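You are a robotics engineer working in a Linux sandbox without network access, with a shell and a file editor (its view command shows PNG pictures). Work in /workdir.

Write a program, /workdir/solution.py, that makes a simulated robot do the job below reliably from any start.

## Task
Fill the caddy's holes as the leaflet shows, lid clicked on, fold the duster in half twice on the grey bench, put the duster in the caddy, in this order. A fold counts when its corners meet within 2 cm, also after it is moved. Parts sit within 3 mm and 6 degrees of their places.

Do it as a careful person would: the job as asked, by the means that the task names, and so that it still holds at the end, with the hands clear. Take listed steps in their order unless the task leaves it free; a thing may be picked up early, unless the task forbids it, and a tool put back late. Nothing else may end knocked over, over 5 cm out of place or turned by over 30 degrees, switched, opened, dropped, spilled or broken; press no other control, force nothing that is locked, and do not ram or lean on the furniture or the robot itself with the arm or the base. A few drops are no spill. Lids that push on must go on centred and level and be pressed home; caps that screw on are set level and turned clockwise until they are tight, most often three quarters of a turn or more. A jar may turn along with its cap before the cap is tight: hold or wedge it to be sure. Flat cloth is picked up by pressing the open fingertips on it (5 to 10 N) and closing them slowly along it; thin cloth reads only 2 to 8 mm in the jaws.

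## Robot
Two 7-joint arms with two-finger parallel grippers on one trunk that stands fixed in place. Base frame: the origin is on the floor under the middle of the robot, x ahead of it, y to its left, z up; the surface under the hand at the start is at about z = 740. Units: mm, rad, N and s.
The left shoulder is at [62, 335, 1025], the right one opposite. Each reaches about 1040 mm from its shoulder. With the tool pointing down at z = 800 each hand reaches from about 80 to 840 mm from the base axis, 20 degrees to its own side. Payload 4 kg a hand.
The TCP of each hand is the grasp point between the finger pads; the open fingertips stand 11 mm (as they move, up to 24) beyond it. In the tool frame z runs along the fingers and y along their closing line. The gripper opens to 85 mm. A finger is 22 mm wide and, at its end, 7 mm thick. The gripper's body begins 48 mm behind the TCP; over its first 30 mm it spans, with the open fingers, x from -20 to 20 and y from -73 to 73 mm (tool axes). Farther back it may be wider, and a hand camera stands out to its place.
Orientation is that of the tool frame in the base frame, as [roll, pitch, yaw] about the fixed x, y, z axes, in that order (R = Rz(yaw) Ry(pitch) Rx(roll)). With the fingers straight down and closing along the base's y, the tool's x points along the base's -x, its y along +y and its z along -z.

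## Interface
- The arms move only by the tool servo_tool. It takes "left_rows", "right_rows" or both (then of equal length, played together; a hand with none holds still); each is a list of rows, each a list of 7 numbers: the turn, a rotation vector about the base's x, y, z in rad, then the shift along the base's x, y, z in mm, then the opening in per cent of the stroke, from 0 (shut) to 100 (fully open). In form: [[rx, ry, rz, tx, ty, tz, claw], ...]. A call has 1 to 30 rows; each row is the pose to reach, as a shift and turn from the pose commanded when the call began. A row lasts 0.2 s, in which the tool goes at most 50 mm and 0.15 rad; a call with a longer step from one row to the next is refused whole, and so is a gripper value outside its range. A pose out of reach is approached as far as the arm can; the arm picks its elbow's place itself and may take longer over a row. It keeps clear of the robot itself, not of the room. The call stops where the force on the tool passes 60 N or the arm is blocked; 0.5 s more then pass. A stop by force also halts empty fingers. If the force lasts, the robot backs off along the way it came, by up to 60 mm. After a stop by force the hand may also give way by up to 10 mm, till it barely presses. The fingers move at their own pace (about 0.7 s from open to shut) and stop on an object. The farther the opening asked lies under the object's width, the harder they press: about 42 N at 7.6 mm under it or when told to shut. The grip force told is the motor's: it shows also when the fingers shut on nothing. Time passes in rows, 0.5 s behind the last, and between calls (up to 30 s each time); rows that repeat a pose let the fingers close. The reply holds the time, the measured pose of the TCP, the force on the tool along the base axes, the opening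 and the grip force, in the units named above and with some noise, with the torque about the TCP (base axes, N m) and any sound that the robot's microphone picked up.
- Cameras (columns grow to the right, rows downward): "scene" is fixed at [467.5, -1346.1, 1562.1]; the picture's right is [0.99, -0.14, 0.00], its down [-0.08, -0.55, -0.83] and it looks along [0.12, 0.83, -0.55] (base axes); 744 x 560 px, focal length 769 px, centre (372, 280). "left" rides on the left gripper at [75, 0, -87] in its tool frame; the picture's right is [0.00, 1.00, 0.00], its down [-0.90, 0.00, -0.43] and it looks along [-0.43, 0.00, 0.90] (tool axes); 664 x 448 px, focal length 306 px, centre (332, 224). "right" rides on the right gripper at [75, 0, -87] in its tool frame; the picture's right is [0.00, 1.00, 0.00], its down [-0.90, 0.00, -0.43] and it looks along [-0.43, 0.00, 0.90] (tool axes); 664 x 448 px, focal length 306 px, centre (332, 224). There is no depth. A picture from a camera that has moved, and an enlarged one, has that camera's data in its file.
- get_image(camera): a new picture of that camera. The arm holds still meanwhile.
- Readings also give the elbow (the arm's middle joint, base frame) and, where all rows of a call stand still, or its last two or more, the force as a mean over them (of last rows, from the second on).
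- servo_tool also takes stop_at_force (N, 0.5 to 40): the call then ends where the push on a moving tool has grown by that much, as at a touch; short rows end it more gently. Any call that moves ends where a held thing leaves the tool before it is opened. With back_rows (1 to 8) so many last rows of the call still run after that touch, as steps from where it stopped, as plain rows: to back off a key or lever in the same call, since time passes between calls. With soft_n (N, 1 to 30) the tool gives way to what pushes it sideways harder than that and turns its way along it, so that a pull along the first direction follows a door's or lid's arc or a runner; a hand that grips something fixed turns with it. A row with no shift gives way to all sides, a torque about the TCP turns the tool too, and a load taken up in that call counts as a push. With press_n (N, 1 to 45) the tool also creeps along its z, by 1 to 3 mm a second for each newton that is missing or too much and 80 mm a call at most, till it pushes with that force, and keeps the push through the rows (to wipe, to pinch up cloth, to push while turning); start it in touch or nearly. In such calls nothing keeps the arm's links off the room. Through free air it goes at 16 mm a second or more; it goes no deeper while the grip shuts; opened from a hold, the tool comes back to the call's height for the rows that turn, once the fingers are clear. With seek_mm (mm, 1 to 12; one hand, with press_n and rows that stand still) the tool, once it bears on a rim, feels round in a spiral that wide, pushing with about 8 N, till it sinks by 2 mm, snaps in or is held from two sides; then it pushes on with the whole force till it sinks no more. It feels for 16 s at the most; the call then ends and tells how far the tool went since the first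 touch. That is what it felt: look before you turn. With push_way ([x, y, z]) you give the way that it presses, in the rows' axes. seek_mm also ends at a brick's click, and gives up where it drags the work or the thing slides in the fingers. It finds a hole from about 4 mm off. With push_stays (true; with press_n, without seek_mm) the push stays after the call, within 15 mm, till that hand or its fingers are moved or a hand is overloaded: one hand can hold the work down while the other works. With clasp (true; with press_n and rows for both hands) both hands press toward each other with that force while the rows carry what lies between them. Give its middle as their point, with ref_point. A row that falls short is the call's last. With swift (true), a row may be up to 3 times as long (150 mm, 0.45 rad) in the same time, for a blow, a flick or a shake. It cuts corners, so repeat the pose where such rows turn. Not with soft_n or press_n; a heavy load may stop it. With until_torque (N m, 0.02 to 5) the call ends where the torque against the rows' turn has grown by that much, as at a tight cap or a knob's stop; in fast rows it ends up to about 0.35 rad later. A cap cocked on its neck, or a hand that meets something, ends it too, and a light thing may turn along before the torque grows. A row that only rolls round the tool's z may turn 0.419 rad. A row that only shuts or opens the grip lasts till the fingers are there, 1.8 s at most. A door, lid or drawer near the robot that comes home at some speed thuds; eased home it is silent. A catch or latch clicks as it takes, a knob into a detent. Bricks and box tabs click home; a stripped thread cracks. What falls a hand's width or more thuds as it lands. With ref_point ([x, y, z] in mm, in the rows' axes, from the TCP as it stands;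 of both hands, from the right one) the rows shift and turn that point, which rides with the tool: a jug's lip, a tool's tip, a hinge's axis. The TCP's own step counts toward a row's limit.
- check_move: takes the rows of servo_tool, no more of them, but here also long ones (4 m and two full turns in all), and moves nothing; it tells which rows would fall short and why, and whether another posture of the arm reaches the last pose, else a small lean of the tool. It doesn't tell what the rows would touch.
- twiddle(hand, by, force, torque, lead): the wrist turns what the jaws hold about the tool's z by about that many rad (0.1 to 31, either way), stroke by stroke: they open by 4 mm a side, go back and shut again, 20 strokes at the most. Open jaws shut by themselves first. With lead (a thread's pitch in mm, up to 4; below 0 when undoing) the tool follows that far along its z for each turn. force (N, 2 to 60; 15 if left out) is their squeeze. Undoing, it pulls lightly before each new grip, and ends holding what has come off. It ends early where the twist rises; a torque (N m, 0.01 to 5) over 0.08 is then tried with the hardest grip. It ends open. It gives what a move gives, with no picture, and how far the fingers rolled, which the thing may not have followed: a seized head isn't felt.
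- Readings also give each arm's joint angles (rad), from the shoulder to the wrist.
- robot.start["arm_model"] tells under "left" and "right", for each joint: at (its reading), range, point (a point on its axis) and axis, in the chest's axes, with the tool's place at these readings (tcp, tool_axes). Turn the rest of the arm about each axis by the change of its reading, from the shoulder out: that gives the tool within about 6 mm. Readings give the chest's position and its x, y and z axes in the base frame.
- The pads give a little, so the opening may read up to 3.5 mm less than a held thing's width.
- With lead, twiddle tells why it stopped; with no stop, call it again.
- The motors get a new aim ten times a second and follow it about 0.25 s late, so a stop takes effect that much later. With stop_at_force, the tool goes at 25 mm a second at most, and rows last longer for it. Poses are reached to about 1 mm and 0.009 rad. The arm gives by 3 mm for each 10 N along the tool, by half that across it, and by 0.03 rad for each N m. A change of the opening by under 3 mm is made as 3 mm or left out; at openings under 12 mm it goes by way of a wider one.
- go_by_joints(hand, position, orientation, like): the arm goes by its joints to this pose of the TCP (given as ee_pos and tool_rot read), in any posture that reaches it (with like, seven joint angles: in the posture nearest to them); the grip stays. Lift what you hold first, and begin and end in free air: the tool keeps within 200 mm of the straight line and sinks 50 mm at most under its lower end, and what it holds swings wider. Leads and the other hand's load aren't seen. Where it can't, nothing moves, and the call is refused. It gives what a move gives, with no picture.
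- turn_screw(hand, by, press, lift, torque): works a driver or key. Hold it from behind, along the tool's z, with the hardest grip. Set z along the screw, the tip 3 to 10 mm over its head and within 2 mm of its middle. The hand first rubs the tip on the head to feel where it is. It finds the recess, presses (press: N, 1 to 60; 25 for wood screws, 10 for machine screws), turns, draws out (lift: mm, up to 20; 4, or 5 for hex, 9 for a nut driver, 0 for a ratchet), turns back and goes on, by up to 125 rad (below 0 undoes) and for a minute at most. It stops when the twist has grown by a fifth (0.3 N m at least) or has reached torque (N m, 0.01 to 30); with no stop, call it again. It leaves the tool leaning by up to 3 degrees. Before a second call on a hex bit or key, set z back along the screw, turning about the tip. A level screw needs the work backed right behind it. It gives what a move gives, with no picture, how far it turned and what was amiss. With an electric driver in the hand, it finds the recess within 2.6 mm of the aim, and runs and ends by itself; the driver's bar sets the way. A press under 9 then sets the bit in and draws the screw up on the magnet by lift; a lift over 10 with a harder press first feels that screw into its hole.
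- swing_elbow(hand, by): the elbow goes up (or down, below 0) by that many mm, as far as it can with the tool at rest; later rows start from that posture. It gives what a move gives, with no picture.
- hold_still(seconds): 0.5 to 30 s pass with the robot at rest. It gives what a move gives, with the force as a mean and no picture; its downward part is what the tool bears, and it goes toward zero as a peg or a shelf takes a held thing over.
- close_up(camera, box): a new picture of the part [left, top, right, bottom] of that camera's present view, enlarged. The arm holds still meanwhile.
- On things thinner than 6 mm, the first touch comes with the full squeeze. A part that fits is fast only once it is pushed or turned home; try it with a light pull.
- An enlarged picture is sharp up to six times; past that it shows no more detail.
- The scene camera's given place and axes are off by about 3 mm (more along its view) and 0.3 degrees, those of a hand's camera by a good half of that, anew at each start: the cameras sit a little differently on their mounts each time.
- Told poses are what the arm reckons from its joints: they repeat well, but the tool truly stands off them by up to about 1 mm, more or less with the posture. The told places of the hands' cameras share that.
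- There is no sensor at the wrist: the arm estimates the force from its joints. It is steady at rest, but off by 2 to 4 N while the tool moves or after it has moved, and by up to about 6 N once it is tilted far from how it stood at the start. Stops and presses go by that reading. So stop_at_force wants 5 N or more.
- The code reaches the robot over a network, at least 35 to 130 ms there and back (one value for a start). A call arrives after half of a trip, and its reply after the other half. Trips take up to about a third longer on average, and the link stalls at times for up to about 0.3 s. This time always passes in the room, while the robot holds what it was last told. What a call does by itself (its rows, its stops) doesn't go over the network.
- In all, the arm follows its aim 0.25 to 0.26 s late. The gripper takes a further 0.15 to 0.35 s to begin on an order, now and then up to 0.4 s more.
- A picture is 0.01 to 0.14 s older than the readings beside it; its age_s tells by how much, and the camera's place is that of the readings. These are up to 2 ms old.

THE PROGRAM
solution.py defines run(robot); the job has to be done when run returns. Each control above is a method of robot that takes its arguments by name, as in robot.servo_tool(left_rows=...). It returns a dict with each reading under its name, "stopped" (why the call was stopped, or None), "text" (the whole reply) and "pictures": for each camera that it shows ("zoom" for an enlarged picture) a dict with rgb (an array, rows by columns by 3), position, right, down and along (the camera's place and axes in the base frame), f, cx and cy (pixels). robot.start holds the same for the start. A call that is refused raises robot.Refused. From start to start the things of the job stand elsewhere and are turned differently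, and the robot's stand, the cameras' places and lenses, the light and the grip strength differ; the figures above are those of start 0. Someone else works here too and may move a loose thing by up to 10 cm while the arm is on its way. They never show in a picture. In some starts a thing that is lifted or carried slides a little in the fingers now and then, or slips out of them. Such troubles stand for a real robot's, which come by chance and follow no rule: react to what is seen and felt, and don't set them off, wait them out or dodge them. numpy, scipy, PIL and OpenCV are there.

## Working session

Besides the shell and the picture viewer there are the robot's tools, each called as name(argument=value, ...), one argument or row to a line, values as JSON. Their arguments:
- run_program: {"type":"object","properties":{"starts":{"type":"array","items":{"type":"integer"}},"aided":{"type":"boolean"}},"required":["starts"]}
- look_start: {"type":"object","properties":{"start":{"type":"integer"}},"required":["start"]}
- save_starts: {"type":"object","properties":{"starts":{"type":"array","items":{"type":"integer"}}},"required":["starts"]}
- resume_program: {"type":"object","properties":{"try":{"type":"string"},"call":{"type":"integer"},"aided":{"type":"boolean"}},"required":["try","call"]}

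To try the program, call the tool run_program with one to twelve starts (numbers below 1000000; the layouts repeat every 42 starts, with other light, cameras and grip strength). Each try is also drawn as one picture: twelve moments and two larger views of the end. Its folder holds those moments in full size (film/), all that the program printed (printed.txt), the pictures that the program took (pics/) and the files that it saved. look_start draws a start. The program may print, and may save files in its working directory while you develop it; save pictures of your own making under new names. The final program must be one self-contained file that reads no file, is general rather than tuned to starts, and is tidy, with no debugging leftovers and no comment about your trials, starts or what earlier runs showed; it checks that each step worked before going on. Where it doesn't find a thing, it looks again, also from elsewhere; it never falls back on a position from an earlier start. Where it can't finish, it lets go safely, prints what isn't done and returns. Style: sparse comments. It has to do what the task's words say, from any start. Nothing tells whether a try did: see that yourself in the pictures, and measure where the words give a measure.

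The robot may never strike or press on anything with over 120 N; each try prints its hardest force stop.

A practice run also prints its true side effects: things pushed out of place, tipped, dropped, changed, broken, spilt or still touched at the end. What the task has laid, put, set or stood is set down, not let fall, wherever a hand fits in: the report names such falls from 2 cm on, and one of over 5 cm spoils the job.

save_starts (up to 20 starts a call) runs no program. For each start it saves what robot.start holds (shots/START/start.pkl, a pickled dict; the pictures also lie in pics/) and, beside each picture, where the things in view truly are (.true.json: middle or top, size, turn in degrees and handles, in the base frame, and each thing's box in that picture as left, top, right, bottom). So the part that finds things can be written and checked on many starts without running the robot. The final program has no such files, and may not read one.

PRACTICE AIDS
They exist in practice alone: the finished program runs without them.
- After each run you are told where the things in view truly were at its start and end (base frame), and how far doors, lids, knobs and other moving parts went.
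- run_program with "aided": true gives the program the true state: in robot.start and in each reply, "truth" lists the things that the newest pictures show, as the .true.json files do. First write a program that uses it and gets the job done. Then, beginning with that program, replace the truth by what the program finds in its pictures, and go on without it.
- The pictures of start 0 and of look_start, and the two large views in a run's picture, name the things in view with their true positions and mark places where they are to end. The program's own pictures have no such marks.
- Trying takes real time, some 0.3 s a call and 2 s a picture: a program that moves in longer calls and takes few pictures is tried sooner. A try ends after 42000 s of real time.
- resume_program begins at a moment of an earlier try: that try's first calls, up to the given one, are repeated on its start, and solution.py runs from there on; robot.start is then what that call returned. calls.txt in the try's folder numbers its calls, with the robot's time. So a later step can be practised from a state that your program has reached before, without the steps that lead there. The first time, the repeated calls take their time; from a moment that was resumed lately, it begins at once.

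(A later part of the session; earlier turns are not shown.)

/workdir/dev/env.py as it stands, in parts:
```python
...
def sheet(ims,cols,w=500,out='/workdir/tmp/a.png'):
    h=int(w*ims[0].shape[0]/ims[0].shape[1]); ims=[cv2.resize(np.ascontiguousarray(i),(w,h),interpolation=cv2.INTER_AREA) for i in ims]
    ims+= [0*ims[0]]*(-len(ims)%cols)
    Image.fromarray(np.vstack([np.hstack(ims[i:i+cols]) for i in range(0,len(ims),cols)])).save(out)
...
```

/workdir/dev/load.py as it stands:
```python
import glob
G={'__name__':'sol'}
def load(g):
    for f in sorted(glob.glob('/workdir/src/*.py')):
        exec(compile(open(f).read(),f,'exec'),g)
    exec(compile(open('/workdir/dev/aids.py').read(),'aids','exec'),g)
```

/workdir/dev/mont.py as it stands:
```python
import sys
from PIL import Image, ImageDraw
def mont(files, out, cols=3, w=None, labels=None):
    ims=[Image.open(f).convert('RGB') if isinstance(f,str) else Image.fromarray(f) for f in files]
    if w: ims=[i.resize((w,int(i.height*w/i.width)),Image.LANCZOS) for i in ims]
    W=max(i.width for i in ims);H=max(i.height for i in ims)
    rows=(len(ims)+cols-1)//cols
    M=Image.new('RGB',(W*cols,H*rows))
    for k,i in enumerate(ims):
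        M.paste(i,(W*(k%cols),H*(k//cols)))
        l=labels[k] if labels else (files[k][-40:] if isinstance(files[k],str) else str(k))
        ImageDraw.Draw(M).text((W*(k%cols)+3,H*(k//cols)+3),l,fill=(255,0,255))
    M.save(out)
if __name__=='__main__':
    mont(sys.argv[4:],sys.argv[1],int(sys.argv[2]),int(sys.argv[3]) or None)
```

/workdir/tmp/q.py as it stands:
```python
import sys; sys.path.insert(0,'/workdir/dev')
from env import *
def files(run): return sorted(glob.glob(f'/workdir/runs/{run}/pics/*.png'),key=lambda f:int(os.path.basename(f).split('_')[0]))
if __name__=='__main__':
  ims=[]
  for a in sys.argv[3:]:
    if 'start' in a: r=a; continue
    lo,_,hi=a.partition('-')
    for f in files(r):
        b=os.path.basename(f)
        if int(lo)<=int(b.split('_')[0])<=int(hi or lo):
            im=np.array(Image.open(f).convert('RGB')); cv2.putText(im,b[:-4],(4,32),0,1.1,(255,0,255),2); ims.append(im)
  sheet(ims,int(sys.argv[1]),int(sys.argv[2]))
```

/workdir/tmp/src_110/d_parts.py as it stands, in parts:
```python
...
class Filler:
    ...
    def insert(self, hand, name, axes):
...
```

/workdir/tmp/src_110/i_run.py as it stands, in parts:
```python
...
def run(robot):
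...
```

View /workdir/runs/111_start516/film.png

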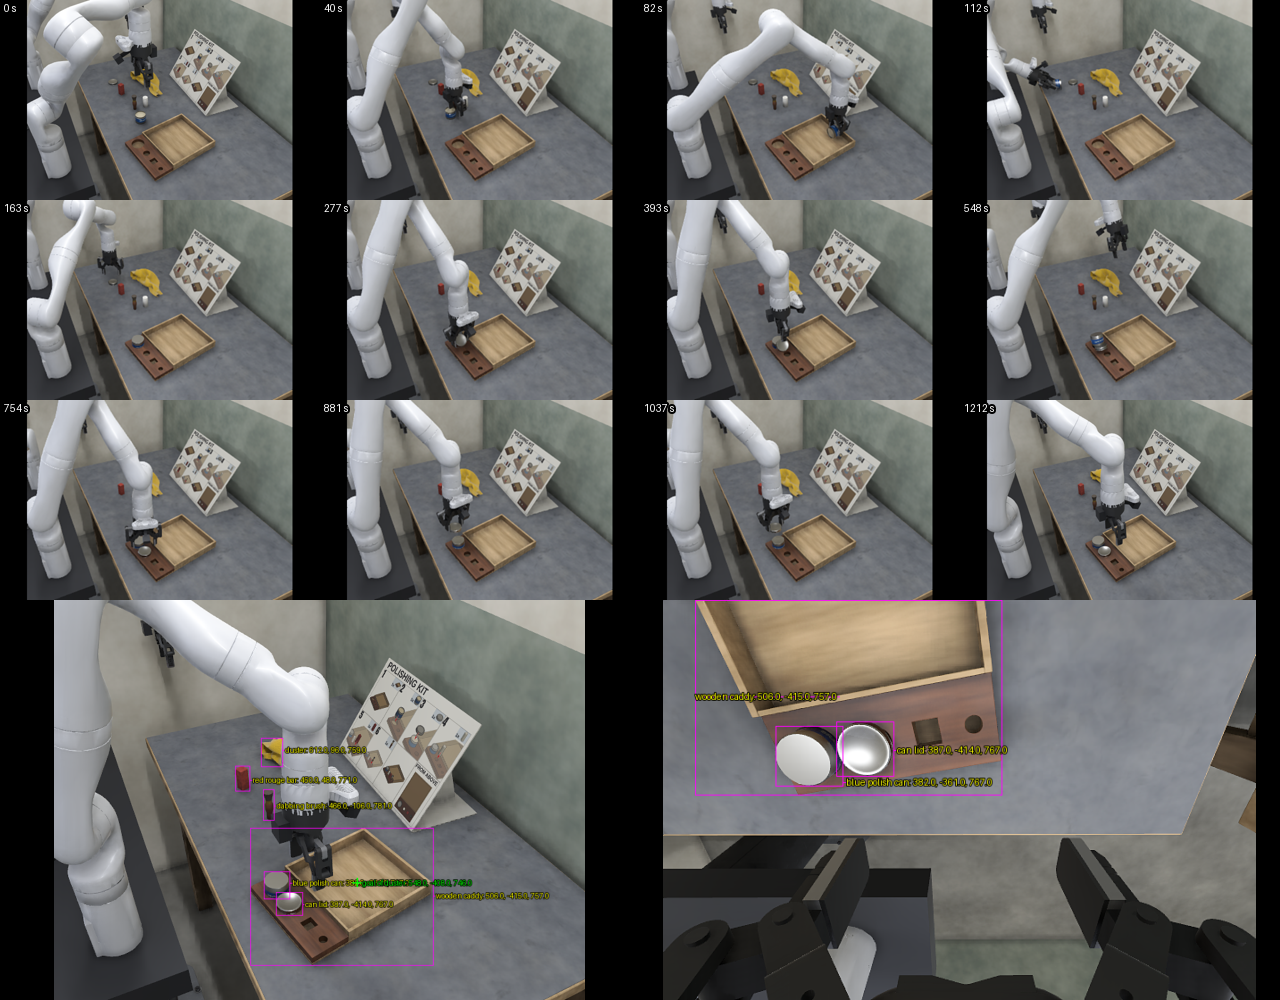

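```bash
cd /workdir && head -120 runs/111_start516/calls.txt | cut -c1-150; ls runs/111_start516/pics | head -80 | tr '\n' ' '; cat runs/111_start523/printed.txt runs/111_start524/printed.txt; ls runs/111_start523/pics | tail -2; ls runs/111_start524/pics | tail -2; ls -la --time-style=full-iso runs/111_start52[34]/pics | tail -2; ls -la --time-style=full-iso runs/111_start*/printed.txt
```

```text
1 6.7 s servo_tool
2 6.8 s get_image
3 6.9 s get_image
4 7.1 s get_image
5 9.3 s close_up
6 9.6 s close_up
7 11.1 s servo_tool
8 11.2 s get_image
9 12.9 s swing_elbow
10 14.3 s servo_tool
11 21.4 s go_by_joints
12 22.7 s servo_tool
13 22.8 s get_image
14 35.1 s servo_tool
15 37.1 s servo_tool
16 37.3 s close_up
17 38.2 s servo_tool
18 40.4 s servo_tool
19 42.0 s servo_tool
20 42.1 s close_up
21 44.7 s servo_tool
22 44.8 s get_image
23 48.4 s servo_tool
24 48.5 s close_up
25 49.4 s servo_tool
26 51.6 s servo_tool
27 52.4 s servo_tool
28 55.2 s servo_tool
29 56.2 s servo_tool
30 60.3 s servo_tool
31 61.1 s servo_tool
32 63.2 s servo_tool
33 63.3 s get_image
34 65.2 s servo_tool
35 65.3 s get_image
36 67.8 s servo_tool
37 67.9 s get_image
38 74.2 s servo_tool
39 74.3 s close_up
40 75.2 s servo_tool
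41 77.9 s servo_tool
42 78.8 s servo_tool
43 81.6 s servo_tool
44 82.6 s servo_tool
45 89.7 s servo_tool
46 89.8 s close_up
47 91.9 s servo_tool
48 94.1 s servo_tool
49 96.0 s servo_tool
50 98.2 s swing_elbow
51 105.9 s servo_tool
52 107.9 s servo_tool
53 108.1 s close_up
54 109.0 s servo_tool
55 111.7 s servo_tool
56 112.6 s servo_tool
57 114.6 s servo_tool
58 115.6 s servo_tool
59 120.5 s servo_tool
60 120.6 s close_up
61 122.8 s servo_tool
62 125.5 s servo_tool
63 127.1 s servo_tool
64 129.7 s servo_tool
65 129.8 s close_up
66 130.7 s servo_tool
67 132.8 s servo_tool
68 133.8 s servo_tool
69 135.8 s servo_tool
70 136.8 s servo_tool
71 139.5 s servo_tool
72 139.6 s close_up
73 139.7 s close_up
74 141.1 s servo_tool
75 143.7 s servo_tool
76 144.6 s servo_tool
77 146.0 s servo_tool
78 147.2 s servo_tool
79 149.4 s servo_tool
80 151.0 s servo_tool
81 151.2 s close_up
82 154.2 s servo_tool
83 154.3 s get_image
84 154.4 s close_up
85 158.1 s swing_elbow
86 163.2 s servo_tool
87 163.3 s close_up
88 164.2 s servo_tool
89 166.2 s servo_tool
90 167.0 s servo_tool
91 169.4 s servo_tool
92 170.5 s servo_tool
93 176.5 s servo_tool
94 176.6 s close_up
95 176.8 s close_up
96 178.1 s servo_tool
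97 180.8 s servo_tool
98 182.2 s servo_tool
99 183.0 s servo_tool
100 199.9 s servo_tool
101 202.5 s servo_tool
102 203.9 s servo_tool
103 206.6 s servo_tool
104 207.6 s servo_tool
105 208.8 s servo_tool
106 210.2 s servo_tool
107 227.1 s servo_tool
108 228.5 s servo_tool
109 229.9 s servo_tool
110 232.0 s servo_tool
111 233.4 s servo_tool
112 235.4 s servo_tool
113 238.0 s servo_tool
114 239.0 s servo_tool
115 239.8 s servo_tool
116 239.9 s close_up
117 242.1 s servo_tool
118 242.2 s get_image
119 246.2 s servo_tool
120 246.3 s close_up
000_left.json 000_left.png 000_right.json 000_right.png 000_scene.json 000_scene.png 003_left.json 003_left.png 004_right.json 004_right.png 005_scene.json 005_scene.png 006_zoom.json 006_zoom.png 007_zoom.json 007_zoom.png 009_left.json 009_left.png 016_right.json 016_right.png 020_zoom.json 020_zoom.png 025_zoom.json 025_zoom.png 027_right.json 027_right.png 030_zoom.json 030_zoom.png 041_right.json 041_right.png 043_right.json 043_right.png 046_right.json 046_right.png 049_zoom.json 049_zoom.png 058_zoom.json 058_zoom.png 067_zoom.json 067_zoom.png 076_zoom.json 076_zoom.png 082_zoom.json 082_zoom.png 090_zoom.json 090_zoom.png 091_zoom.json 091_zoom.png 100_zoom.json 100_zoom.png 103_right.json 103_right.png 104_zoom.json 104_zoom.png 108_zoom.json 108_zoom.png 116_zoom.json 116_zoom.png 117_zoom.json 117_zoom.png 141_zoom.json 141_zoom.png 143_right.json 143_right.png 145_zoom.json 145_zoom.png 153_zoom.json 153_zoom.png 154_zoom.json 154_zoom.png 178_zoom.json 178_zoom.png 180_right.json 180_right.png 183_zoom.json 183_zoom.png 190_zoom.json 190_zoom.png 191_zoom.json 191_zoom.png 996_zoom.json
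996_zoom.png
986_zoom.json
986_zoom.png
-rw-r--r-- 1 agent agent    197 1970-01-01 00:00:00.000000000 +0000 986_zoom.json
-rw-r--r-- 1 agent agent 379330 1970-01-01 00:00:00.000000000 +0000 986_zoom.png
-rw-r--r-- 1 agent agent 1672 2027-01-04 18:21:01.142393759 +0000 runs/111_start516/printed.txt
-rw-r--r-- 1 agent agent   42 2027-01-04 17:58:30.960258456 +0000 runs/111_start517/printed.txt
-rw-r--r-- 1 agent agent  112 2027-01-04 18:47:20.020398483 +0000 runs/111_start518/printed.txt
-rw-r--r-- 1 agent agent   80 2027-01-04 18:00:30.481643915 +0000 runs/111_start519/printed.txt
-rw-r--r-- 1 agent agent   41 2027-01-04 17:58:47.454306092 +0000 runs/111_start520/printed.txt
-rw-r--r-- 1 agent agent    0 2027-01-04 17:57:12.083241238 +0000 runs/111_start521/printed.txt
-rw-r--r-- 1 agent agent    0 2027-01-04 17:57:11.656101752 +0000 runs/111_start522/printed.txt
-rw-r--r-- 1 agent agent    0 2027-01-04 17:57:27.843958334 +0000 runs/111_start523/printed.txt
-rw-r--r-- 1 agent agent    0 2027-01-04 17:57:26.838940776 +0000 runs/111_start524/printed.txt
-rw-r--r-- 1 agent agent    0 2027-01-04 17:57:26.398465470 +0000 runs/111_start525/printed.txt
-rw-r--r-- 1 agent agent   41 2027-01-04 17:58:37.414461252 +0000 runs/111_start526/printed.txt
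-rw-r--r-- 1 agent agent    0 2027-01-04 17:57:12.156254688 +0000 runs/111_start527/printed.txt
```

```bash
cd /workdir && cat src/b_vision.py; cat dev/env.py
```

```text
class View:
    """A picture with its camera. Its tones are log red/green, blue/green and brightness against the bench."""

    def __init__(self, picture, cast=None):
        self.rgb = np.ascontiguousarray(picture["rgb"], np.uint8)
        self.origin = np.array(picture["position"], float)
        self.frame = np.array([picture["right"], picture["down"], picture["along"]], float).T
        self.f = float(picture["f"])
        self.centre = np.array([picture["cx"], picture["cy"]], float) - 0.5
        self.size = np.array(self.rgb.shape[1::-1])
        self.open = np.ones(self.rgb.shape[:2], np.float32)
        self.log = np.log(self.rgb.astype(np.float32) + 8)
        self.tensors = {}
        self.balance(cast)

    def balance(self, cast, bench=None):
        red, green, blue = cv2.split(cv2.GaussianBlur(self.log, (0, 0), 0.8))
        tones = np.dstack([red - green, blue - green, green])
        low, high = bench or ((400, -600), (800, 500))
        pixels = np.dstack(np.meshgrid(np.arange(0, self.size[0], 6), np.arange(0, self.size[1], 6)))
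        ground = self.on_level(pixels, BENCH_Z)[..., :2]
        some = tones[::6, ::6]
        on_bench = np.all((ground > low) & (ground < high), -1)

        def greys(tone, within):
            grey = np.all(np.abs(some[..., :2] - tone) < within, -1) & (some[..., 2] > 4.2)
            return next(some[chosen] for chosen in (grey & on_bench, grey, np.ones_like(grey)) if chosen.sum() >= 100)

        usual = np.median(greys(bench_tone(greys(0, 0.3)) if cast is None else cast, 0.06), 0)
        self.cast = usual[:2] if cast is None else cast
        self.tones = tones - np.float32([*self.cast, usual[2]])

    def ride(self, pos, axes, width, offset):
        """Corrects the place of a hand's camera and blanks out its own fingers."""
        self.origin = self.origin + axes @ offset
        half, tip = width / 2, fingertip(width)
        boxes = [((-12, 12), (half - 1, half + 10), (tip - 40, tip + 1)),
                 ((-12, 12), (half, half + 16), (tip - 45, tip - 6)),
                 ((-19, 19), (half + 2, half + 36), (tip - 62, tip - 37)),
                 ((-20, 20), (0, 75), (-70, -47))]
        for box, side in itertools.product(boxes, (1, -1)):
            self.blank(pos + (lattice(*box) * [1, side, 1]) @ axes.T)

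    def blank(self, points):
        """Leaves out the part of the picture that a convex thing with these points covers."""
        pixels = np.clip(self.project(points), -5000, 5000).astype(np.int32)
        self.open = cv2.fillConvexPoly(self.open.copy(), cv2.convexHull(pixels), 0.0)

    def without(self, things, heap=()):
        """This view with these things left out, and the yellow that reaches these places on the bench."""
        view = copy.copy(self)
        if len(heap):
            labels = cv2.connectedComponents(cv2.dilate(self.yellow().astype(np.uint8), np.ones((3, 3))))[1]
            pixels = self.project(np.c_[heap, np.full(len(heap), BENCH_Z + 14)])
            columns, rows = pixels[np.all((pixels > 0) & (pixels < self.size - 1), 1)].astype(int).T
            view.open = self.open * ~(np.isin(labels, labels[rows, columns]) & (labels > 0))
        for points in things:
            if np.all((points - self.origin) @ self.frame[:, 2] > 5):
                view.blank(points)
        return view

    def yellow(self):
        """Where the picture shows the duster."""
        red, blue, light = cv2.split(self.tones)
        sure = (blue < -0.6) & (red < 0.4) & (light > -0.9) & (self.open > 0)
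        likely = (blue < -0.33 - 0.3 * np.maximum(red - 0.1, 0)) & (red < 0.42)
        count, labels = cv2.connectedComponents(likely.astype(np.uint8), connectivity=4)
        votes = np.bincount(labels[sure], minlength=count)
        return likely & (votes > max(30, 0.03 * votes.max()))[labels]

    def project(self, points):
        local = (np.asarray(points) - self.origin) @ self.frame
        return self.f * local[..., :2] / np.maximum(local[..., 2:], 1e-3) + self.centre

    def rays(self, pixels):
        flat = (np.asarray(pixels, float) - self.centre) / self.f
        return np.concatenate([flat, np.ones_like(flat[..., :1])], -1) @ self.frame.T

    def on_level(self, pixels, z):
        rays = self.rays(pixels)
        return self.origin + rays * (z - self.origin[2]) / np.minimum(rays[..., 2:], -1e-3)

    def scale(self, point):
        """Pixels to a millimetre at this point."""
        return self.f / max((np.asarray(point) - self.origin) @ self.frame[:, 2], 30.0)

    def shows(self, points):
        return sample(self.open, self.project(points)) > 0.9

    def tensor(self, blur):
        step = max(0, round(2 * math.log2(max(blur, 0.1) / 0.8)))
        if step not in self.tensors:
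            blur = 0.8 * 2 ** (step / 2)
            fine = max(0.7, blur / 2)
            smooth = cv2.GaussianBlur(self.log, (0, 0), fine)
            gx, gy = (cv2.Sobel(smooth, cv2.CV_32F, i, 1 - i, scale=0.125) for i in (1, 0))
            products = np.dstack([(a * b).mean(2) for a, b in ((gx, gx), (gx, gy), (gy, gy))])
            self.tensors[step] = cv2.GaussianBlur(products, (0, 0), blur) * 9 * math.hypot(fine, 0.8) * blur
        return self.tensors[step]


def bench_tone(tones):
    """The colour of the bench among these tones: of all large things it is the bluest."""
    order = np.argsort(tones[:, 1] - tones[:, 0])
    return np.median(tones[order[int(0.6 * len(order)):int(0.9 * len(order))], :2], 0)


def sample(image, pixels):
    flat = np.clip(np.reshape(pixels, (-1, 2)), -9, 9999).astype(np.float32)
    padded = np.resize(flat, (-(-len(flat) // 500), 500, 2))
    values = cv2.remap(image, padded, None, cv2.INTER_LINEAR).reshape(-1, *image.shape[2:])
    return values[:len(flat)].reshape(np.shape(pixels)[:-1] + image.shape[2:])


TONES = {
    "red": ((0.55, -0.35, -1.5), (1.0, 0.05, 0.0)),
    "white": ((-0.04, -0.07, 0.3), (0.05, 0.04, 1.5)),
    "paper": ((-0.04, -0.09, 0.2), (0.06, 0.03, 1.5)),
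    "pale": ((-0.03, -0.14, 0.0), (0.06, 0.03, 1.5)),
    "cream": ((-0.02, -0.25, 0.25), (0.1, -0.04, 1.5)),
    "blue": ((-1.2, 0.15, -1.5), (-0.1, 0.9, 0.1)),
    "bristle": ((0.05, -0.24, -1.4), (0.16, -0.07, 0.0)),
    "brass": ((0.1, -0.9, -1.2), (0.3, -0.4, 0.4)),
    "handle": ((0.19, -0.4, -1.5), (0.5, -0.1, -0.1)),
    "steel": ((-0.03, -0.13, -0.4), (0.06, 0.04, 1.5)),
    "tray": ((0.08, -0.33, -0.3), (0.19, -0.19, 0.7)),
    "block": ((0.14, -0.26, -0.7), (0.42, -0.03, 0.1)),
    "bench": ((-0.04, -0.03, -0.5), (0.02, 0.08, 0.25)),
}


def likeness(tones, low, high):
    outside = np.maximum(np.maximum(low - tones, tones - high), 0) / np.float32([0.04, 0.04, 0.15])
    return np.exp(-0.5 * (outside ** 2).sum(-1))


class Shape:
    """The edges and coloured spots of a thing, in a frame at the middle of its foot."""

    def __init__(self, profile=()):
        self.profile = np.array(profile, float)
        self.edges = np.zeros((0, 4, 3))
        self.spots = np.zeros((0, 4, 3))

    def edge(self, points, tangents, face, other_face):
        rows = np.stack(np.broadcast_arrays(points, tangents, face, other_face), 1)
        self.edges = np.concatenate([self.edges, rows])
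        return self

    def line(self, a, b, count, face=UP, other_face=UP):
        a, b = np.array(a, float), np.array(b, float)
        return self.edge(a + np.outer((np.arange(count) + 0.5) / count, b - a), unit(b - a), face, other_face)

    def frame(self, middle, half, z, count):
        corners = [at(np.add(middle, np.multiply(half, s)), z) for s in ((1, 1), (-1, 1), (-1, -1), (1, -1))]
        for k in range(4):
            self.line(corners[k - 1], corners[k], count)
        return self

    def ring(self, radius, z, count, end=0, middle=(0, 0)):
        """A circle on the side of a round thing (inside, for a radius below 0), or at its upper (1) or lower (-1) end."""
        out = np.array([at(way(a), 0) for a in (np.arange(count) + 0.5) * 2 * math.pi / count])
        return self.edge(at(middle, z) + radius * out, np.cross(UP, out), out, end * UP if end else out)

    def spot(self, tone, points, facing=UP):
        rows = np.stack(np.broadcast_arrays(np.atleast_2d(points), unit(facing), *TONES[tone]), 1)
        self.spots = np.concatenate([self.spots, rows])
        return self

    def above(self, z):
        """This shape without its edges under a height."""
        shape = copy.copy(self)
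        shape.edges = self.edges[self.edges[:, 0, 2] > z]
        return shape

    def facing(self, view, origins, axes):
        """The camera's place in the thing's frame; a round thing is spun to face it."""
        eye = np.einsum("nij,ni->nj", axes, view.origin - origins)
        if not len(self.profile):
            return eye, axes
        spun = axes @ turn(np.outer(np.arctan2(eye[:, 1], eye[:, 0]), UP))
        return np.stack([np.hypot(eye[:, 0], eye[:, 1]), 0 * eye[:, 0], eye[:, 2]], 1), spun

    def covered(self, points, eye):
        """Whether the top of a round thing hides these points."""
        if not len(self.profile):
            return np.zeros(points.shape[:2], bool)
        radius, top = self.profile[-1]
        sight = eye[:, None] - points
        share = (top - points[..., 2]) / np.maximum(sight[..., 2], 1e-3)
        crossing = points[..., :2] + share[..., None] * sight[..., :2]
        return (points[..., 2] < top - 12) & ((crossing ** 2).sum(-1) < (radius - 0.3) ** 2)

    def outline(self, view, origins, axes, every=1):
        eye, axes = self.facing(view, origins, axes)
        points, tangents, face, other_face = self.edges[::every].transpose(1, 0, 2)
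        seen = np.maximum(eye @ face.T - (points * face).sum(1), eye @ other_face.T - (points * other_face).sum(1)) > 0
        points, tangents = (np.broadcast_to(a, (len(eye),) + a.shape) for a in (points, tangents))
        if len(self.profile) and self.profile[-1, 1] > 20:
            z = np.repeat(np.arange(4, self.profile[-1, 1] - 2, 6 * every), 2)
            radius = np.interp(z, self.profile[:, 1], self.profile[:, 0])
            angle = np.arccos(np.minimum(radius / np.maximum(eye[:, :1], 1e-3), 1)) * np.resize([1, -1], len(z))
            sides = np.stack(np.broadcast_arrays(radius * np.cos(angle), radius * np.sin(angle), z), -1)
            points = np.concatenate([points, sides], 1)
            tangents = np.concatenate([tangents, np.broadcast_to(UP, sides.shape)], 1)
            seen = np.concatenate([seen, eye[:, :1] > radius + 0.1 * np.abs(eye[:, 2:])], 1)
        back = axes.transpose(0, 2, 1)
        return origins[:, None] + points @ back, tangents @ back, seen & ~self.covered(points, eye)

    def edge_votes(self, view, origins, axes, blur, every=1):
        points, tangents, seen = self.outline(view, origins, axes, every)
        pixels = view.project(points)
        dx, dy = np.moveaxis(view.project(points + tangents) - pixels, -1, 0)
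        xx, xy, yy = np.moveaxis(sample(view.tensor(blur * view.scale(origins.mean(0))), pixels), -1, 0)
        crosswise = np.maximum(xx * dy * dy - 2 * xy * dx * dy + yy * dx * dx, 0) / (dx * dx + dy * dy + 1e-9)
        strength = np.maximum(np.sqrt(crosswise) - np.sqrt(np.maximum(xx + yy - crosswise, 0)), 0)
        weight = seen * sample(view.open, pixels)
        return (weight * strength / (strength + 0.15)).mean(1), weight.mean(1)

    def tone_votes(self, view, origins, axes):
        eye, axes = self.facing(view, origins, axes)
        points, facing, low, high = self.spots.transpose(1, 0, 2)
        seen = eye @ facing.T - (points * facing).sum(1) > 0.2 * np.linalg.norm(eye, axis=1, keepdims=True)
        points = np.broadcast_to(points, (len(eye),) + points.shape)
        pixels = view.project(origins[:, None] + points @ axes.transpose(0, 2, 1))
        weight = (seen & ~self.covered(points, eye)) * sample(view.open, pixels)
        return (weight * likeness(sample(view.tones, pixels), low, high)).mean(1), weight.mean(1)

    def tone_score(self, views, origins, axes):
        votes, weight = np.sum([self.tone_votes(view, origins, axes) for view in views], 0)
        return votes / np.maximum(weight, 0.25)

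    def edge_score(self, views, origins, axes, blur, every=1):
        votes, weight = np.sum([self.edge_votes(view, origins, axes, blur, every) for view in views], 0)
        return votes / np.maximum(weight, 0.2)

    def score(self, views, origins, axes, blur, every=1):
        return self.edge_score(views, origins, axes, blur, every) * (0.2 + 0.8 * self.tone_score(views, origins, axes))


def standing(z=BENCH_Z, rest=np.eye(3), pivot=(0, 0, 0)):
    """Makes rows of x, y and yaw into poses of a thing with its pivot at height z, a number or a function of rows."""
    def poses(rows):
        axes = turn(np.outer(rows[:, 2], UP)) @ rest
        heights = z(rows) if callable(z) else np.full(len(rows), z)
        return np.c_[rows[:, :2], heights] - axes @ np.asarray(pivot, float), axes
    return poses


def lattice(*ranges):
    return np.stack(np.meshgrid(*ranges, indexing="ij"), -1).reshape(-1, len(ranges)).astype(float)


def refine(shape, views, poses, row, units, coarse, fine=0.5):
    """Climbs to the best pose near row, in steps and with a blur that shrink from coarse to fine."""
    near = [0, -0.5, 0.5, -1, 1, -1.7, 1.7][:{1: 7, 2: 7, 3: 5}.get(np.count_nonzero(units), 3)]
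    moves = lattice(*[np.array(near) * u if u else [0] for u in units])
    row, step = np.array(row, float), float(coarse)
    for _ in range(60):
        judge = shape.score if step > 2.5 else shape.edge_score
        index = int(np.argmax(judge(views, *poses(row + 1.5 * step * moves), max(step, fine))))
        row = row + 1.5 * step * moves[index]
        if index == 0:
            step /= 2
            if step < fine / 10:
                break
    return row, float(shape.score(views, *poses(row[None]), fine)[0])


def search(shape, views, poses, rows, units, coarse, fine=0.5, tries=3, trust=lambda row: 1):
    """The best pose among and between these rows, and its score, weighted by the trust in it."""
    def in_chunks(function, some):
        return np.concatenate([function(*poses(c)) for c in np.array_split(some, len(some) // 4000 + 1)])

    tones = in_chunks(lambda *pose: shape.tone_score(views, *pose), rows)
    rows = rows[tones >= 0.7 * tones.max() - 0.05] if tones.max() > 0.15 else rows[:1]
    if len(rows) > 1500:
        rows = rows[np.argsort(-in_chunks(lambda *pose: shape.score(views, *pose, coarse, 4), rows))[:1500]]
    scores = in_chunks(lambda *pose: shape.score(views, *pose, coarse), rows)
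    found = []
    while len(rows) and len(found) < tries:
        row = rows[np.argmax(scores)]
        found.append(refine(shape, views, poses, row, units, coarse, fine))
        apart = np.linalg.norm(rows[:, :2] - row[:2], axis=1) > 4 * coarse
        rows, scores = rows[apart], scores[apart]
    return max(((row, score * trust(row)) for row, score in found), key=lambda pair: pair[1])


PAD_BIAS = np.array([-0.1, 0.0, -0.2])
FRONT = (1, 0, 0)
BENCH_HALF = np.array([360.0, 620.0])
BLOCK_TOP, CADDY_FLOOR, TRAY_TOP = BENCH_Z + 22, BENCH_Z + 6, BENCH_Z + 34
TRAY_MIDDLE = np.array([0.0, 42.0])
HOLES = {"can": np.array([-74.0, -113.0]), "stick": np.array([-8.0, -113.0]),
         "bar": np.array([43.0, -113.0]), "brush": np.array([90.0, -113.0])}


def bar_shape():
    shape = Shape().spot("red", [(x, y, 62) for x in (-7, 7) for y in (-7, 7)])
    for k in range(4):
        out, side = at(way(k * math.pi / 2), 0), at(way((k + 1) * math.pi / 2), 0)
        shape.line(11.7 * out - 10 * side + 61.7 * UP, 11.7 * out + 10 * side + 61.7 * UP, 5, out, UP)
        shape.line(11.7 * out - 10 * side + 0.3 * UP, 11.7 * out + 10 * side + 0.3 * UP, 4, out, -UP)
        shape.line(11.7 * (out + side), 11.7 * (out + side) + 62 * UP, 7, out, side)
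        shape.spot("red", [12 * out + z * UP for z in (8, 30, 52)], out)
    return shape


def block_shape(holes=tuple(HOLES)):
    shape = Shape().spot("block", [(x, y, 22) for x in (-106, -36, 18, 68, 106) for y in (-145, -95)])
    shape.line((-113, -155, 22), (113, -155, 22), 16)
    for x in (-113, 113):
        shape.line((x, -155, 22), (x, -78, 22), 7)
    for name, radius, count in (("can", 27, 28), ("stick", 14, 20), ("brush", 9, 20)):
        if name in holes:
            shape.ring(radius, 22, count, 1, HOLES[name])
    return shape.frame(HOLES["bar"], (13, 13), 22, 6) if "bar" in holes else shape


def caddy_shape():
    shape = block_shape().frame(TRAY_MIDDLE, (113, 113), 34, 12).frame(TRAY_MIDDLE, (105, 105), 34, 8)
    return shape.spot("tray", [(x, 42 + y, 6) for x in (-75, 0, 75) for y in (-75, 0, 75)])


def leaflet_point(x, rise):
    return np.array([x, -96 + 153 * rise, 5 + 259 * rise])


def leaflet_shape():
    shape, face = Shape(), unit([0, -259, 153])
    corners = [leaflet_point(*c) for c in ((-210, 0), (210, 0), (210, 1), (-210, 1))]
    for k in range(4):
        shape.line(corners[k - 1], corners[k], 14, face, face)
    return shape.spot("paper", [leaflet_point(x, r) for x in (-195, -100, 0, 100, 195) for r in (0.05, 0.45, 0.93)], face)


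def bench_shape():
    x, y = BENCH_HALF
    shape = Shape().line((-x, -y, 0), (-x, y, 0), 50).line((-x, y, 0), (x / 2, y, 0), 25)
    shape.line((-x, -y, 0), (x / 2, -y, 0), 25)
    return shape.spot("bench", [(u, v, 0) for u in (15 - x, 120 - x, 0) for v in np.linspace(15 - y, y - 15, 7)])


def bench_end_shape(side):
    x, y = BENCH_HALF
    shape = Shape().line((-x, side * (y - 3), 0), (x / 2, side * (y - 3), 0), 25)
    return shape.spot("bench", lattice(np.arange(20 - x, 0, 40), [side * (y - 20)], [0]))


SHAPES = {
    "can": Shape([(26, 0), (26, 33), (25.2, 34), (25.2, 42)]).ring(25, 42, 40, 1).ring(-24.3, 38, 30).ring(26, 0.5, 16, -1)
    .spot("cream", [(-8, 0, 38), (10, 0, 38), (0, 14, 38), (0, -14, 38)])
    .spot("blue", [(26, 0, 15), (26, 0, 28), (22.5, 13, 22), (22.5, -13, 22), (26, 0, 5)], FRONT)
    .spot("steel", [(25, 0, 38)], FRONT),
    "lid": Shape([(27, 0), (26.5, 11)]).ring(26, 10.3, 40, 1).ring(27, 1, 40, -1)
    .spot("steel", [(0, 0, 11), (18, 0, 11), (-18, 0, 11), (0, 18, 11), (0, -18, 11)]),
    "stick": Shape([(13, 0), (13, 56)]).ring(12.6, 55.5, 28, 1).ring(12.8, 0.5, 16, -1)
    .spot("white", [(6, 0, 56), (-6, 6, 56), (-6, -6, 56)]).spot("pale", [(13, 0, z) for z in (18, 32, 46)], FRONT),
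    "bar": bar_shape(),
    "brush": Shape([(8, 0), (8, 18), (10, 32), (10, 46), (8, 51), (8, 58), (12.2, 80)]).ring(12.1, 80, 28, 1)
    .ring(7.3, 0.6, 14, -1).ring(8.3, 50, 12).ring(8.3, 57, 12).spot("bristle", [(5, 0, 80), (-4, 4, 80), (-4, -4, 80)])
    .spot("handle", [(9, 0, 26), (10, 0, 40)], FRONT).spot("brass", [(8, y, 54) for y in (-3, 0, 3)], FRONT)
    .spot("bristle", [(9.5, 0, 66), (11, 0, 74)], FRONT),
}
PARTS = tuple(SHAPES)
UPTURNED_BASE = Shape([(26, 0), (26, 42)]).ring(25.6, 42, 40, 1).spot("steel", lattice((-10, 10), (-10, 10), [42]))
UPTURNED_LABEL = Shape([(26, 0), (26, 42)]).spot("blue", [at(26 * way(angle), 37.5) for angle in (-0.5, 0, 0.5)], FRONT)


def pad_shape(width):
    """The outline of the finger pads in the tool frame, as the hand's own camera sees it."""
    shape, tip = Shape(), fingertip(width)
    for y in (width / 2, -width / 2):
        out = math.copysign(1, y)
        shape.line((10, y + 1.5 * out, tip - 2.7), (10, y + 6 * out, tip - 2.7), 12, FRONT, FRONT)
        shape.line((11, y + 6.3 * out, tip - 14), (11, y + 6.3 * out, tip - 6), 8, FRONT, FRONT)
        shape.line((-11, y, tip - 30), (-11, y, tip - 7), 12, FRONT, FRONT)
        shape.line((-5, y, tip), (5, y, tip), 12, FRONT, FRONT)
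    return shape


def mount_offset(views, width):
    """Where a hand's camera truly sits against its told place, from the sight of its fingers."""
    shape, shift = pad_shape(width), np.zeros(3)
    views = [copy.copy(view) for view in views]
    for view in views:
        view.open = np.ones_like(view.open)
    for step, reach in ((1.0, 6), (0.3, 4), (0.08, 4)):
        shifts = shift + step * lattice(*[np.arange(-reach, reach + 1)] * 3)
        votes = 0
        for view in views:
            axes = view.frame @ CAMERA_AXES.T
            origins = view.origin - (CAMERA_AT + shifts) @ axes.T
            votes += shape.edge_votes(view, origins, np.broadcast_to(axes, (len(shifts), 3, 3)), max(0.6 * step, 0.25))[0]
        shift = shifts[np.argmax(votes)]
    return shift - PAD_BIAS
import sys,pickle,json,glob,os; sys.path.insert(0,'/workdir/dev')
import load; load.load(globals())
from mont import mont
from PIL import Image
def mkview(d):
    v=View.__new__(View); v.__dict__.update(d); return v
def fileview(png):
    d=json.load(open(png[:-4]+'.json')); d['rgb']=np.array(Image.open(png).convert('RGB')); return View(d)
def true_of(s):
    T={}
    for k in (s%42,s%42+42,s%42+84):
        for f in glob.glob(f'/workdir/shots/{k}/pics/*.true.json'):
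            for t in json.load(open(f))['things']: T[t['name']]=t
    return T
def mkview(d,cast=None):
    return View(dict(rgb=d['rgb'],position=d['origin'],right=d['frame'][:,0],down=d['frame'][:,1],along=d['frame'][:,2],f=d['f'],cx=d['centre'][0]+.5,cy=d['centre'][1]+.5),cast)
def draw(im,v,shape,origins,axes,col=(0,255,0),k=1):
    p,t,seen=shape.outline(v,origins,axes)
    for q in v.project(p[0][seen[0]]):
        if abs(q).max()<5000: cv2.circle(im,tuple(np.round(((q+.5)*k-.5)*16).astype(int).tolist()),16,col,-1,cv2.LINE_AA,4)
    return im
def runviews(run):
    out={}
    with open(f'/workdir/runs/{run}/views.pkl','rb') as f:
        while True:
            try: r=pickle.load(f)
            except EOFError: break
            out[r[0]]=r
    return out
def runfile(run,n):
    fs=sorted(f for f in glob.glob(f'/workdir/runs/{run}/pics/*.png') if not os.path.basename(f).startswith('000_'))
    fs.sort(key=lambda f:int(os.path.basename(f).split('_')[0]))
    ks=sorted(runviews(run)); return fs[len(fs)-len(ks)+ks.index(n)]
def runview(run,n):
    r=runviews(run)[n]; f=runfile(run,n)
    d=json.load(open(f[:-4]+'.json')); d['rgb']=np.array(Image.open(f).convert('RGB')); v=View(d,r[3])
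    if r[2]: v.ride(*r[2])
    v.state=r[4]; v.cam=r[1]; v.hand=r[2]
    return v
def sheet(ims,cols,w=500,out='/workdir/tmp/a.png'):
    h=int(w*ims[0].shape[0]/ims[0].shape[1]); ims=[cv2.resize(np.ascontiguousarray(i),(w,h),interpolation=cv2.INTER_AREA) for i in ims]
    ims+= [0*ims[0]]*(-len(ims)%cols)
    Image.fromarray(np.vstack([np.hstack(ims[i:i+cols]) for i in range(0,len(ims),cols)])).save(out)
def layout(s):
    b,c,l,d,parts,box=pickle.load(open('/workdir/tmp/layouts.pkl','rb'))[s%42]
    p=Workplace(None); p.bench,p.caddy,p.leaflet=b,c,l; p.duster=d; p.start_parts=parts; p.box=box
    p.parts={n:(at(out_of(c,HOLES[n]),CADDY_FLOOR),np.eye(3)) for n in HOLES}
    return p
def plan_im(p,polys=(),label=''):
    im=np.full((200,300,3),255,np.uint8); f=lambda q:np.c_[160-np.array(q)[:,1]/6.2,195-np.array(q)[:,0]/6.2].astype(np.int32)
    R=lambda fr,a,b,c=None:out_of(fr,[(a,b),(-a,b),(-a,-b if c is None else c),(a,-b if c is None else c)])
    cv2.polylines(im,[f(R(p.bench,360,620))],True,(0,0,0)); cv2.fillPoly(im,[f(R(p.caddy,113,155))],(200,150,90)); cv2.fillPoly(im,[f(R(p.caddy,113,-71,-155))],(130,60,30)); cv2.fillPoly(im,[f(R(p.leaflet,210,100))],(150,150,255))
    cv2.fillPoly(im,[f(p.box)],(240,220,0))
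    for q in f(list(p.start_parts.values())): cv2.circle(im,tuple(q.tolist()),3,(0,0,200),-1)
    for h in HANDS: cv2.circle(im,tuple(f([SHOULDER[h]])[0].tolist()),int(712/6.2),(0,180,0))
    for q in polys: cv2.polylines(im,[f(q)],True,(255,0,0))
    cv2.putText(im,label,(2,12),0,0.45,(255,0,255)); return im
def looks(run,cams=('left',),r=260,mark=True):
    ims=[]
    for n,rec in sorted(runviews(run).items()):
        if rec[1] not in cams: continue
        v=runview(run,n); t=[t for t in v.state.get('truth') or [] if t['name']=='duster']
        if rec[1]=='scene':
            h=v.rgb.shape[0]; im=cv2.resize(v.rgb[:,(v.rgb.shape[1]-h)//2:][:,:h],(520,520))
        else:
            y=v.yellow()
            if y.sum()<800 or v.origin[2]<1000 or v.f>345: continue
            c=v.on_level(np.argwhere(y).mean(0)[::-1],742) if not t else t[0]['centre']
            s=np.linspace(r,-r,520); P=at(c,742)+np.dstack([*np.meshgrid(s,s,indexing='ij'),np.zeros((520,520))])
            im=cv2.remap(v.rgb,v.project(P).astype(np.float32),None,cv2.INTER_CUBIC)
            if t and mark:
                for i,k in enumerate(t[0]['own_corners']):
                    q=v.on_level(v.project(np.array(k)),742); cv2.circle(im,(int(260-(q[1]-c[1])*260/r),int(260-(q[0]-c[0])*260/r)),4,[(255,0,0),(0,160,0),(0,0,255),(255,255,255)][i],-1)
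        cv2.putText(im,'%s %d'%(run,n),(4,22),0,0.7,(255,0,255),2); ims.append(im)
    return ims
_runview0=runview
_KEEP={}
def runview(run,n):
    f='/workdir/keep/%s.pkl'%run
    if run not in _KEEP: _KEEP.clear(); _KEEP[run]=pickle.load(open(f,'rb')) if os.path.exists(f) else {}
    if n not in _KEEP[run]: return _runview0(run,n)
    png,d,r=_KEEP[run][n]; import io
    d=dict(d); d['rgb']=np.array(Image.open(io.BytesIO(png)).convert('RGB')); v=View(d,r[3])
    if r[2]: v.ride(*r[2])
    v.state=r[4]; v.cam=r[1]; v.hand=r[2]
    return v
def keep(run,ns):
    rv=runviews(run); out={}
    for n in ns:
        if n in rv: f=runfile(run,n); out[n]=(open(f,'rb').read(),json.load(open(f[:-4]+'.json')),rv[n])
    pickle.dump(out,open('/workdir/keep/%s.pkl'%run,'wb'))
```

```bash
cd /workdir && cat > tmp/v.py <<'E'
import sys; sys.path.insert(0,'/workdir/dev')
from env import *
ims=[]
for a in sys.argv[3:]:
    if '_start' in a: run=a; continue
    f=glob.glob(f'runs/{run}/pics/{int(a):03d}_*.png')[0]; im=cv2.resize(np.array(Image.open(f).convert('RGB')),(664,448))
    cv2.putText(im,run[9:]+' '+a,(4,28),0,1.0,(255,0,255),2); ims.append(im)
sheet(ims,int(sys.argv[1]),int(sys.argv[2]))
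E
python3 tmp/v.py 4 480 111_start516 16 20 25 30 41 43 46 49 58 67 76 82 90 100 116 117
```

```text
(no output)
```

View /workdir/tmp/a.png

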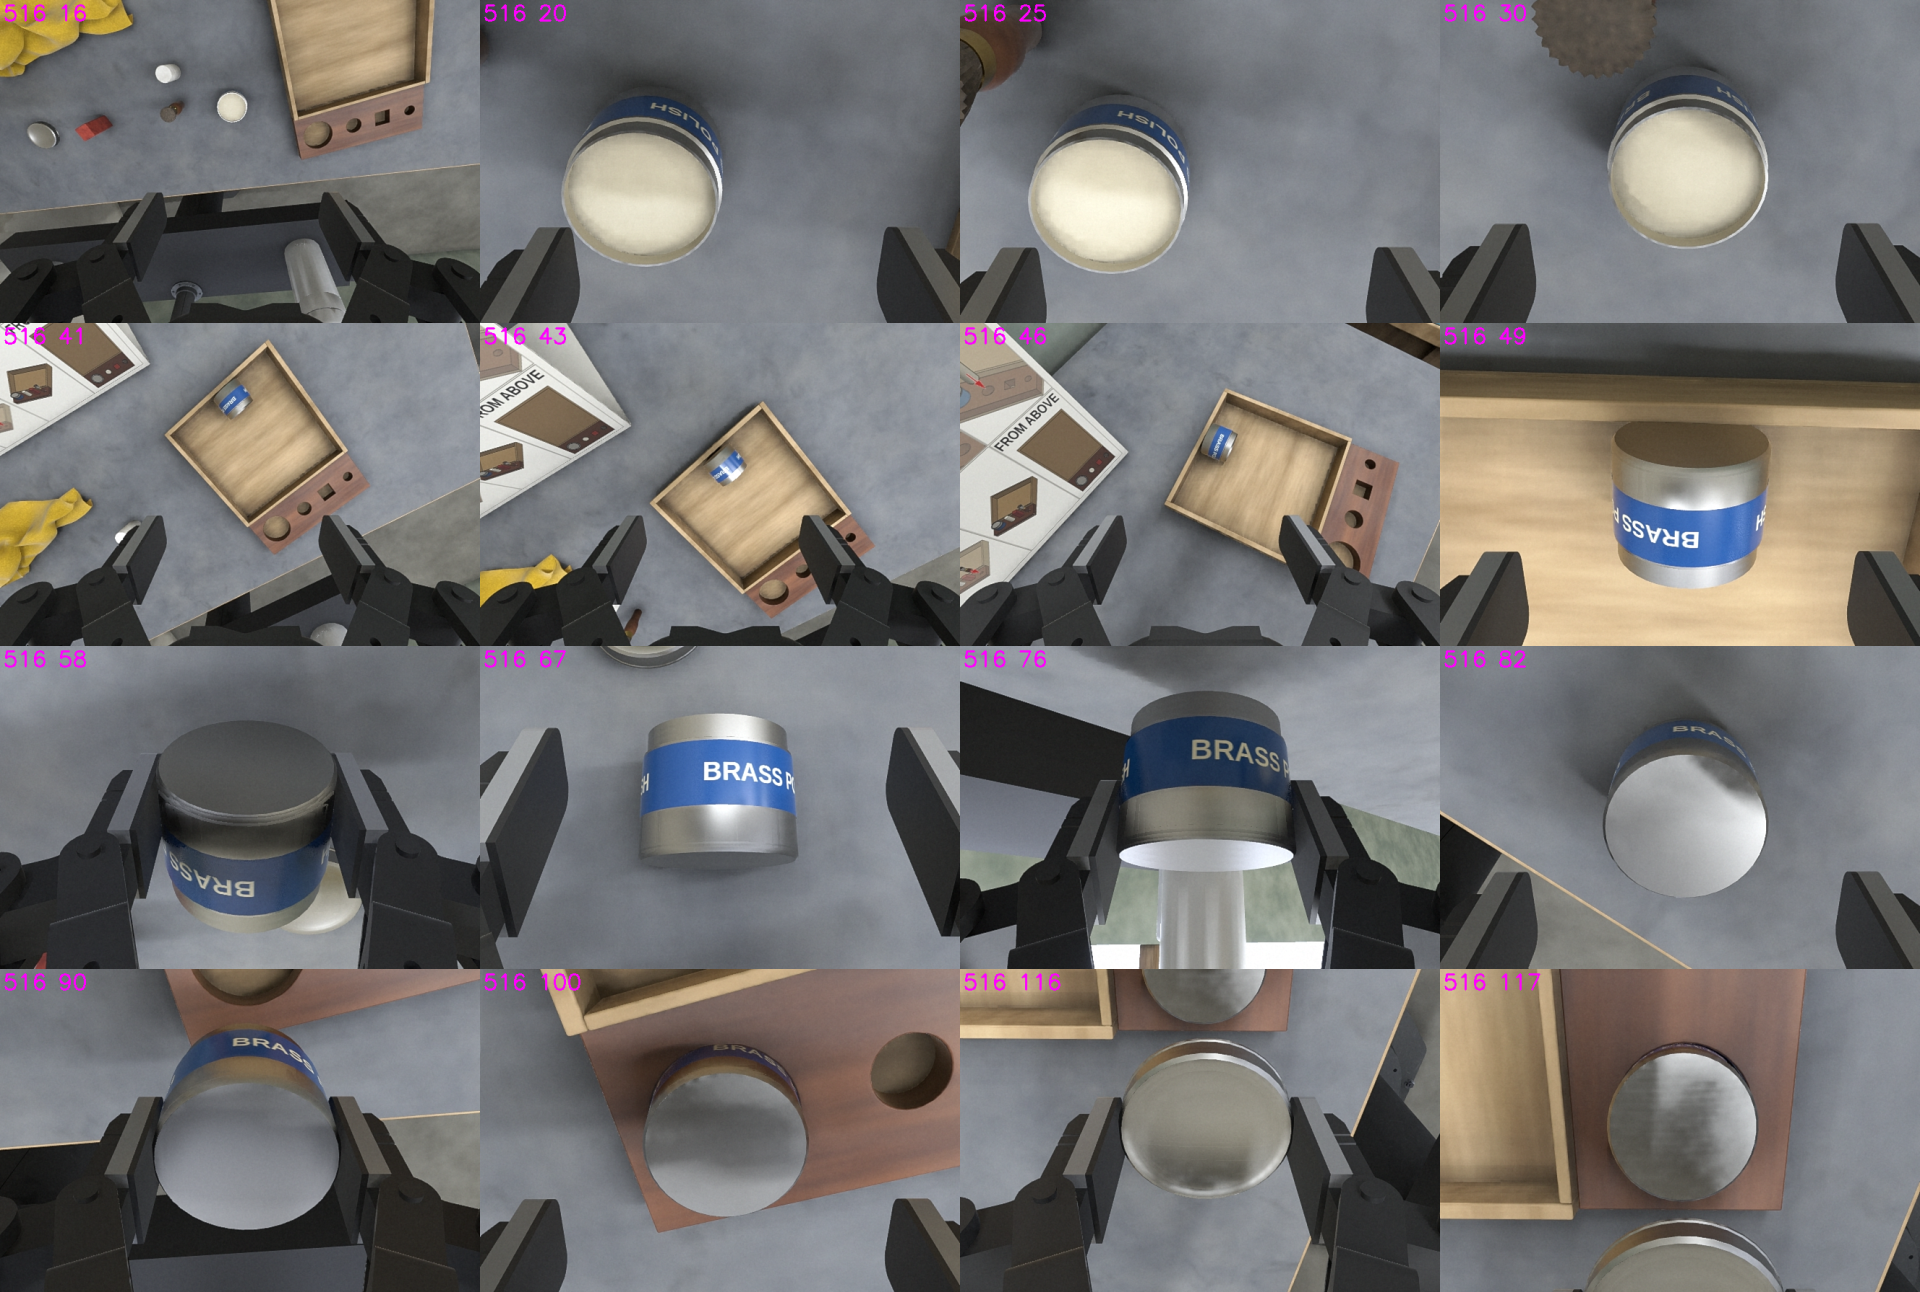

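```bash
cd /workdir && for s in 523 524; do ls runs/111_start$s/pics | sort -n | tail -1; ls runs/111_start$s/pics/*.png | wc -l; done; tar cf keep/111b.tar runs/111_start523 runs/111_start524; cat tmp/r.py; python3 tmp/r.py 8 240 111_start523 0-9999
```

```text
2013_right.png
363
1927_right.png
333
# rectified overviews of the looks of an unaided run:  r.py cols w RUN [first-last look]
import sys; sys.path.insert(0,'/workdir/tmp')
from q import *
import env; env.note=lambda *a:None
def raw(f):
    d=json.load(open(f[:-4]+'.json')); d['rgb']=np.array(Image.open(f).convert('RGB')); return d
def handview(d,cast=None,w=85):
    v=View(d,cast); axes=v.frame@CAMERA_AXES.T; v.ride(v.origin-axes@CAMERA_AT,axes,w,np.zeros(3)); return v
def num(f): return int(os.path.basename(f).split('_')[0])
def look_files(run):
    fs=files(run); out=[]
    for i in range(len(fs)-3):
        if 'left' in fs[i] and 'right' in fs[i+1] and 'zoom' in fs[i+2] and 'zoom' in fs[i+3] and num(fs[i])>40:
            if json.load(open(fs[i+2][:-4]+'.json'))['position'][2]>1050: out.append(fs[i:i+4])
    return out
def rect(fs,r=230,n=460):
    V=[handview(raw(f)) for f in fs[2:]]
    c=V[0].on_level(V[0].size/2,742)
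    s=np.linspace(r,-r,n); P=at(c,742)+np.dstack([*np.meshgrid(s,s,indexing='ij'),np.zeros((n,n))])
    im=cv2.remap(V[0].rgb,V[0].project(P).astype(np.float32),None,cv2.INTER_CUBIC)
    try: a=Outline(V,c[:2]).area/CLOTH**2
    except Failed: a=0
    cv2.putText(im,'%d %.2f'%(num(fs[0]),a),(4,34),0,1.2,(255,0,255),2); return im
if __name__=='__main__':
    ims=[]
    for a in sys.argv[3:]:
        if 'start' in a: L=look_files(a); print(a,len(L),[num(f[0]) for f in L]); continue
        lo,_,hi=a.partition('-'); ims+=[rect(f) for f in L[int(lo):int(hi or lo)+1]]
    sheet(ims,int(sys.argv[1]),int(sys.argv[2]))
111_start523 46 [141, 276, 318, 425, 517, 545, 600, 646, 677, 702, 732, 770, 865, 980, 1011, 1038, 1068, 1095, 1108, 1121, 1146, 1181, 1195, 1208, 1231, 1262, 1287, 1318, 1345, 1482, 1511, 1537, 1572, 1585, 1598, 1623, 1657, 1670, 1683, 1709, 1743, 1767, 1798, 1834, 1868, 1991]
```

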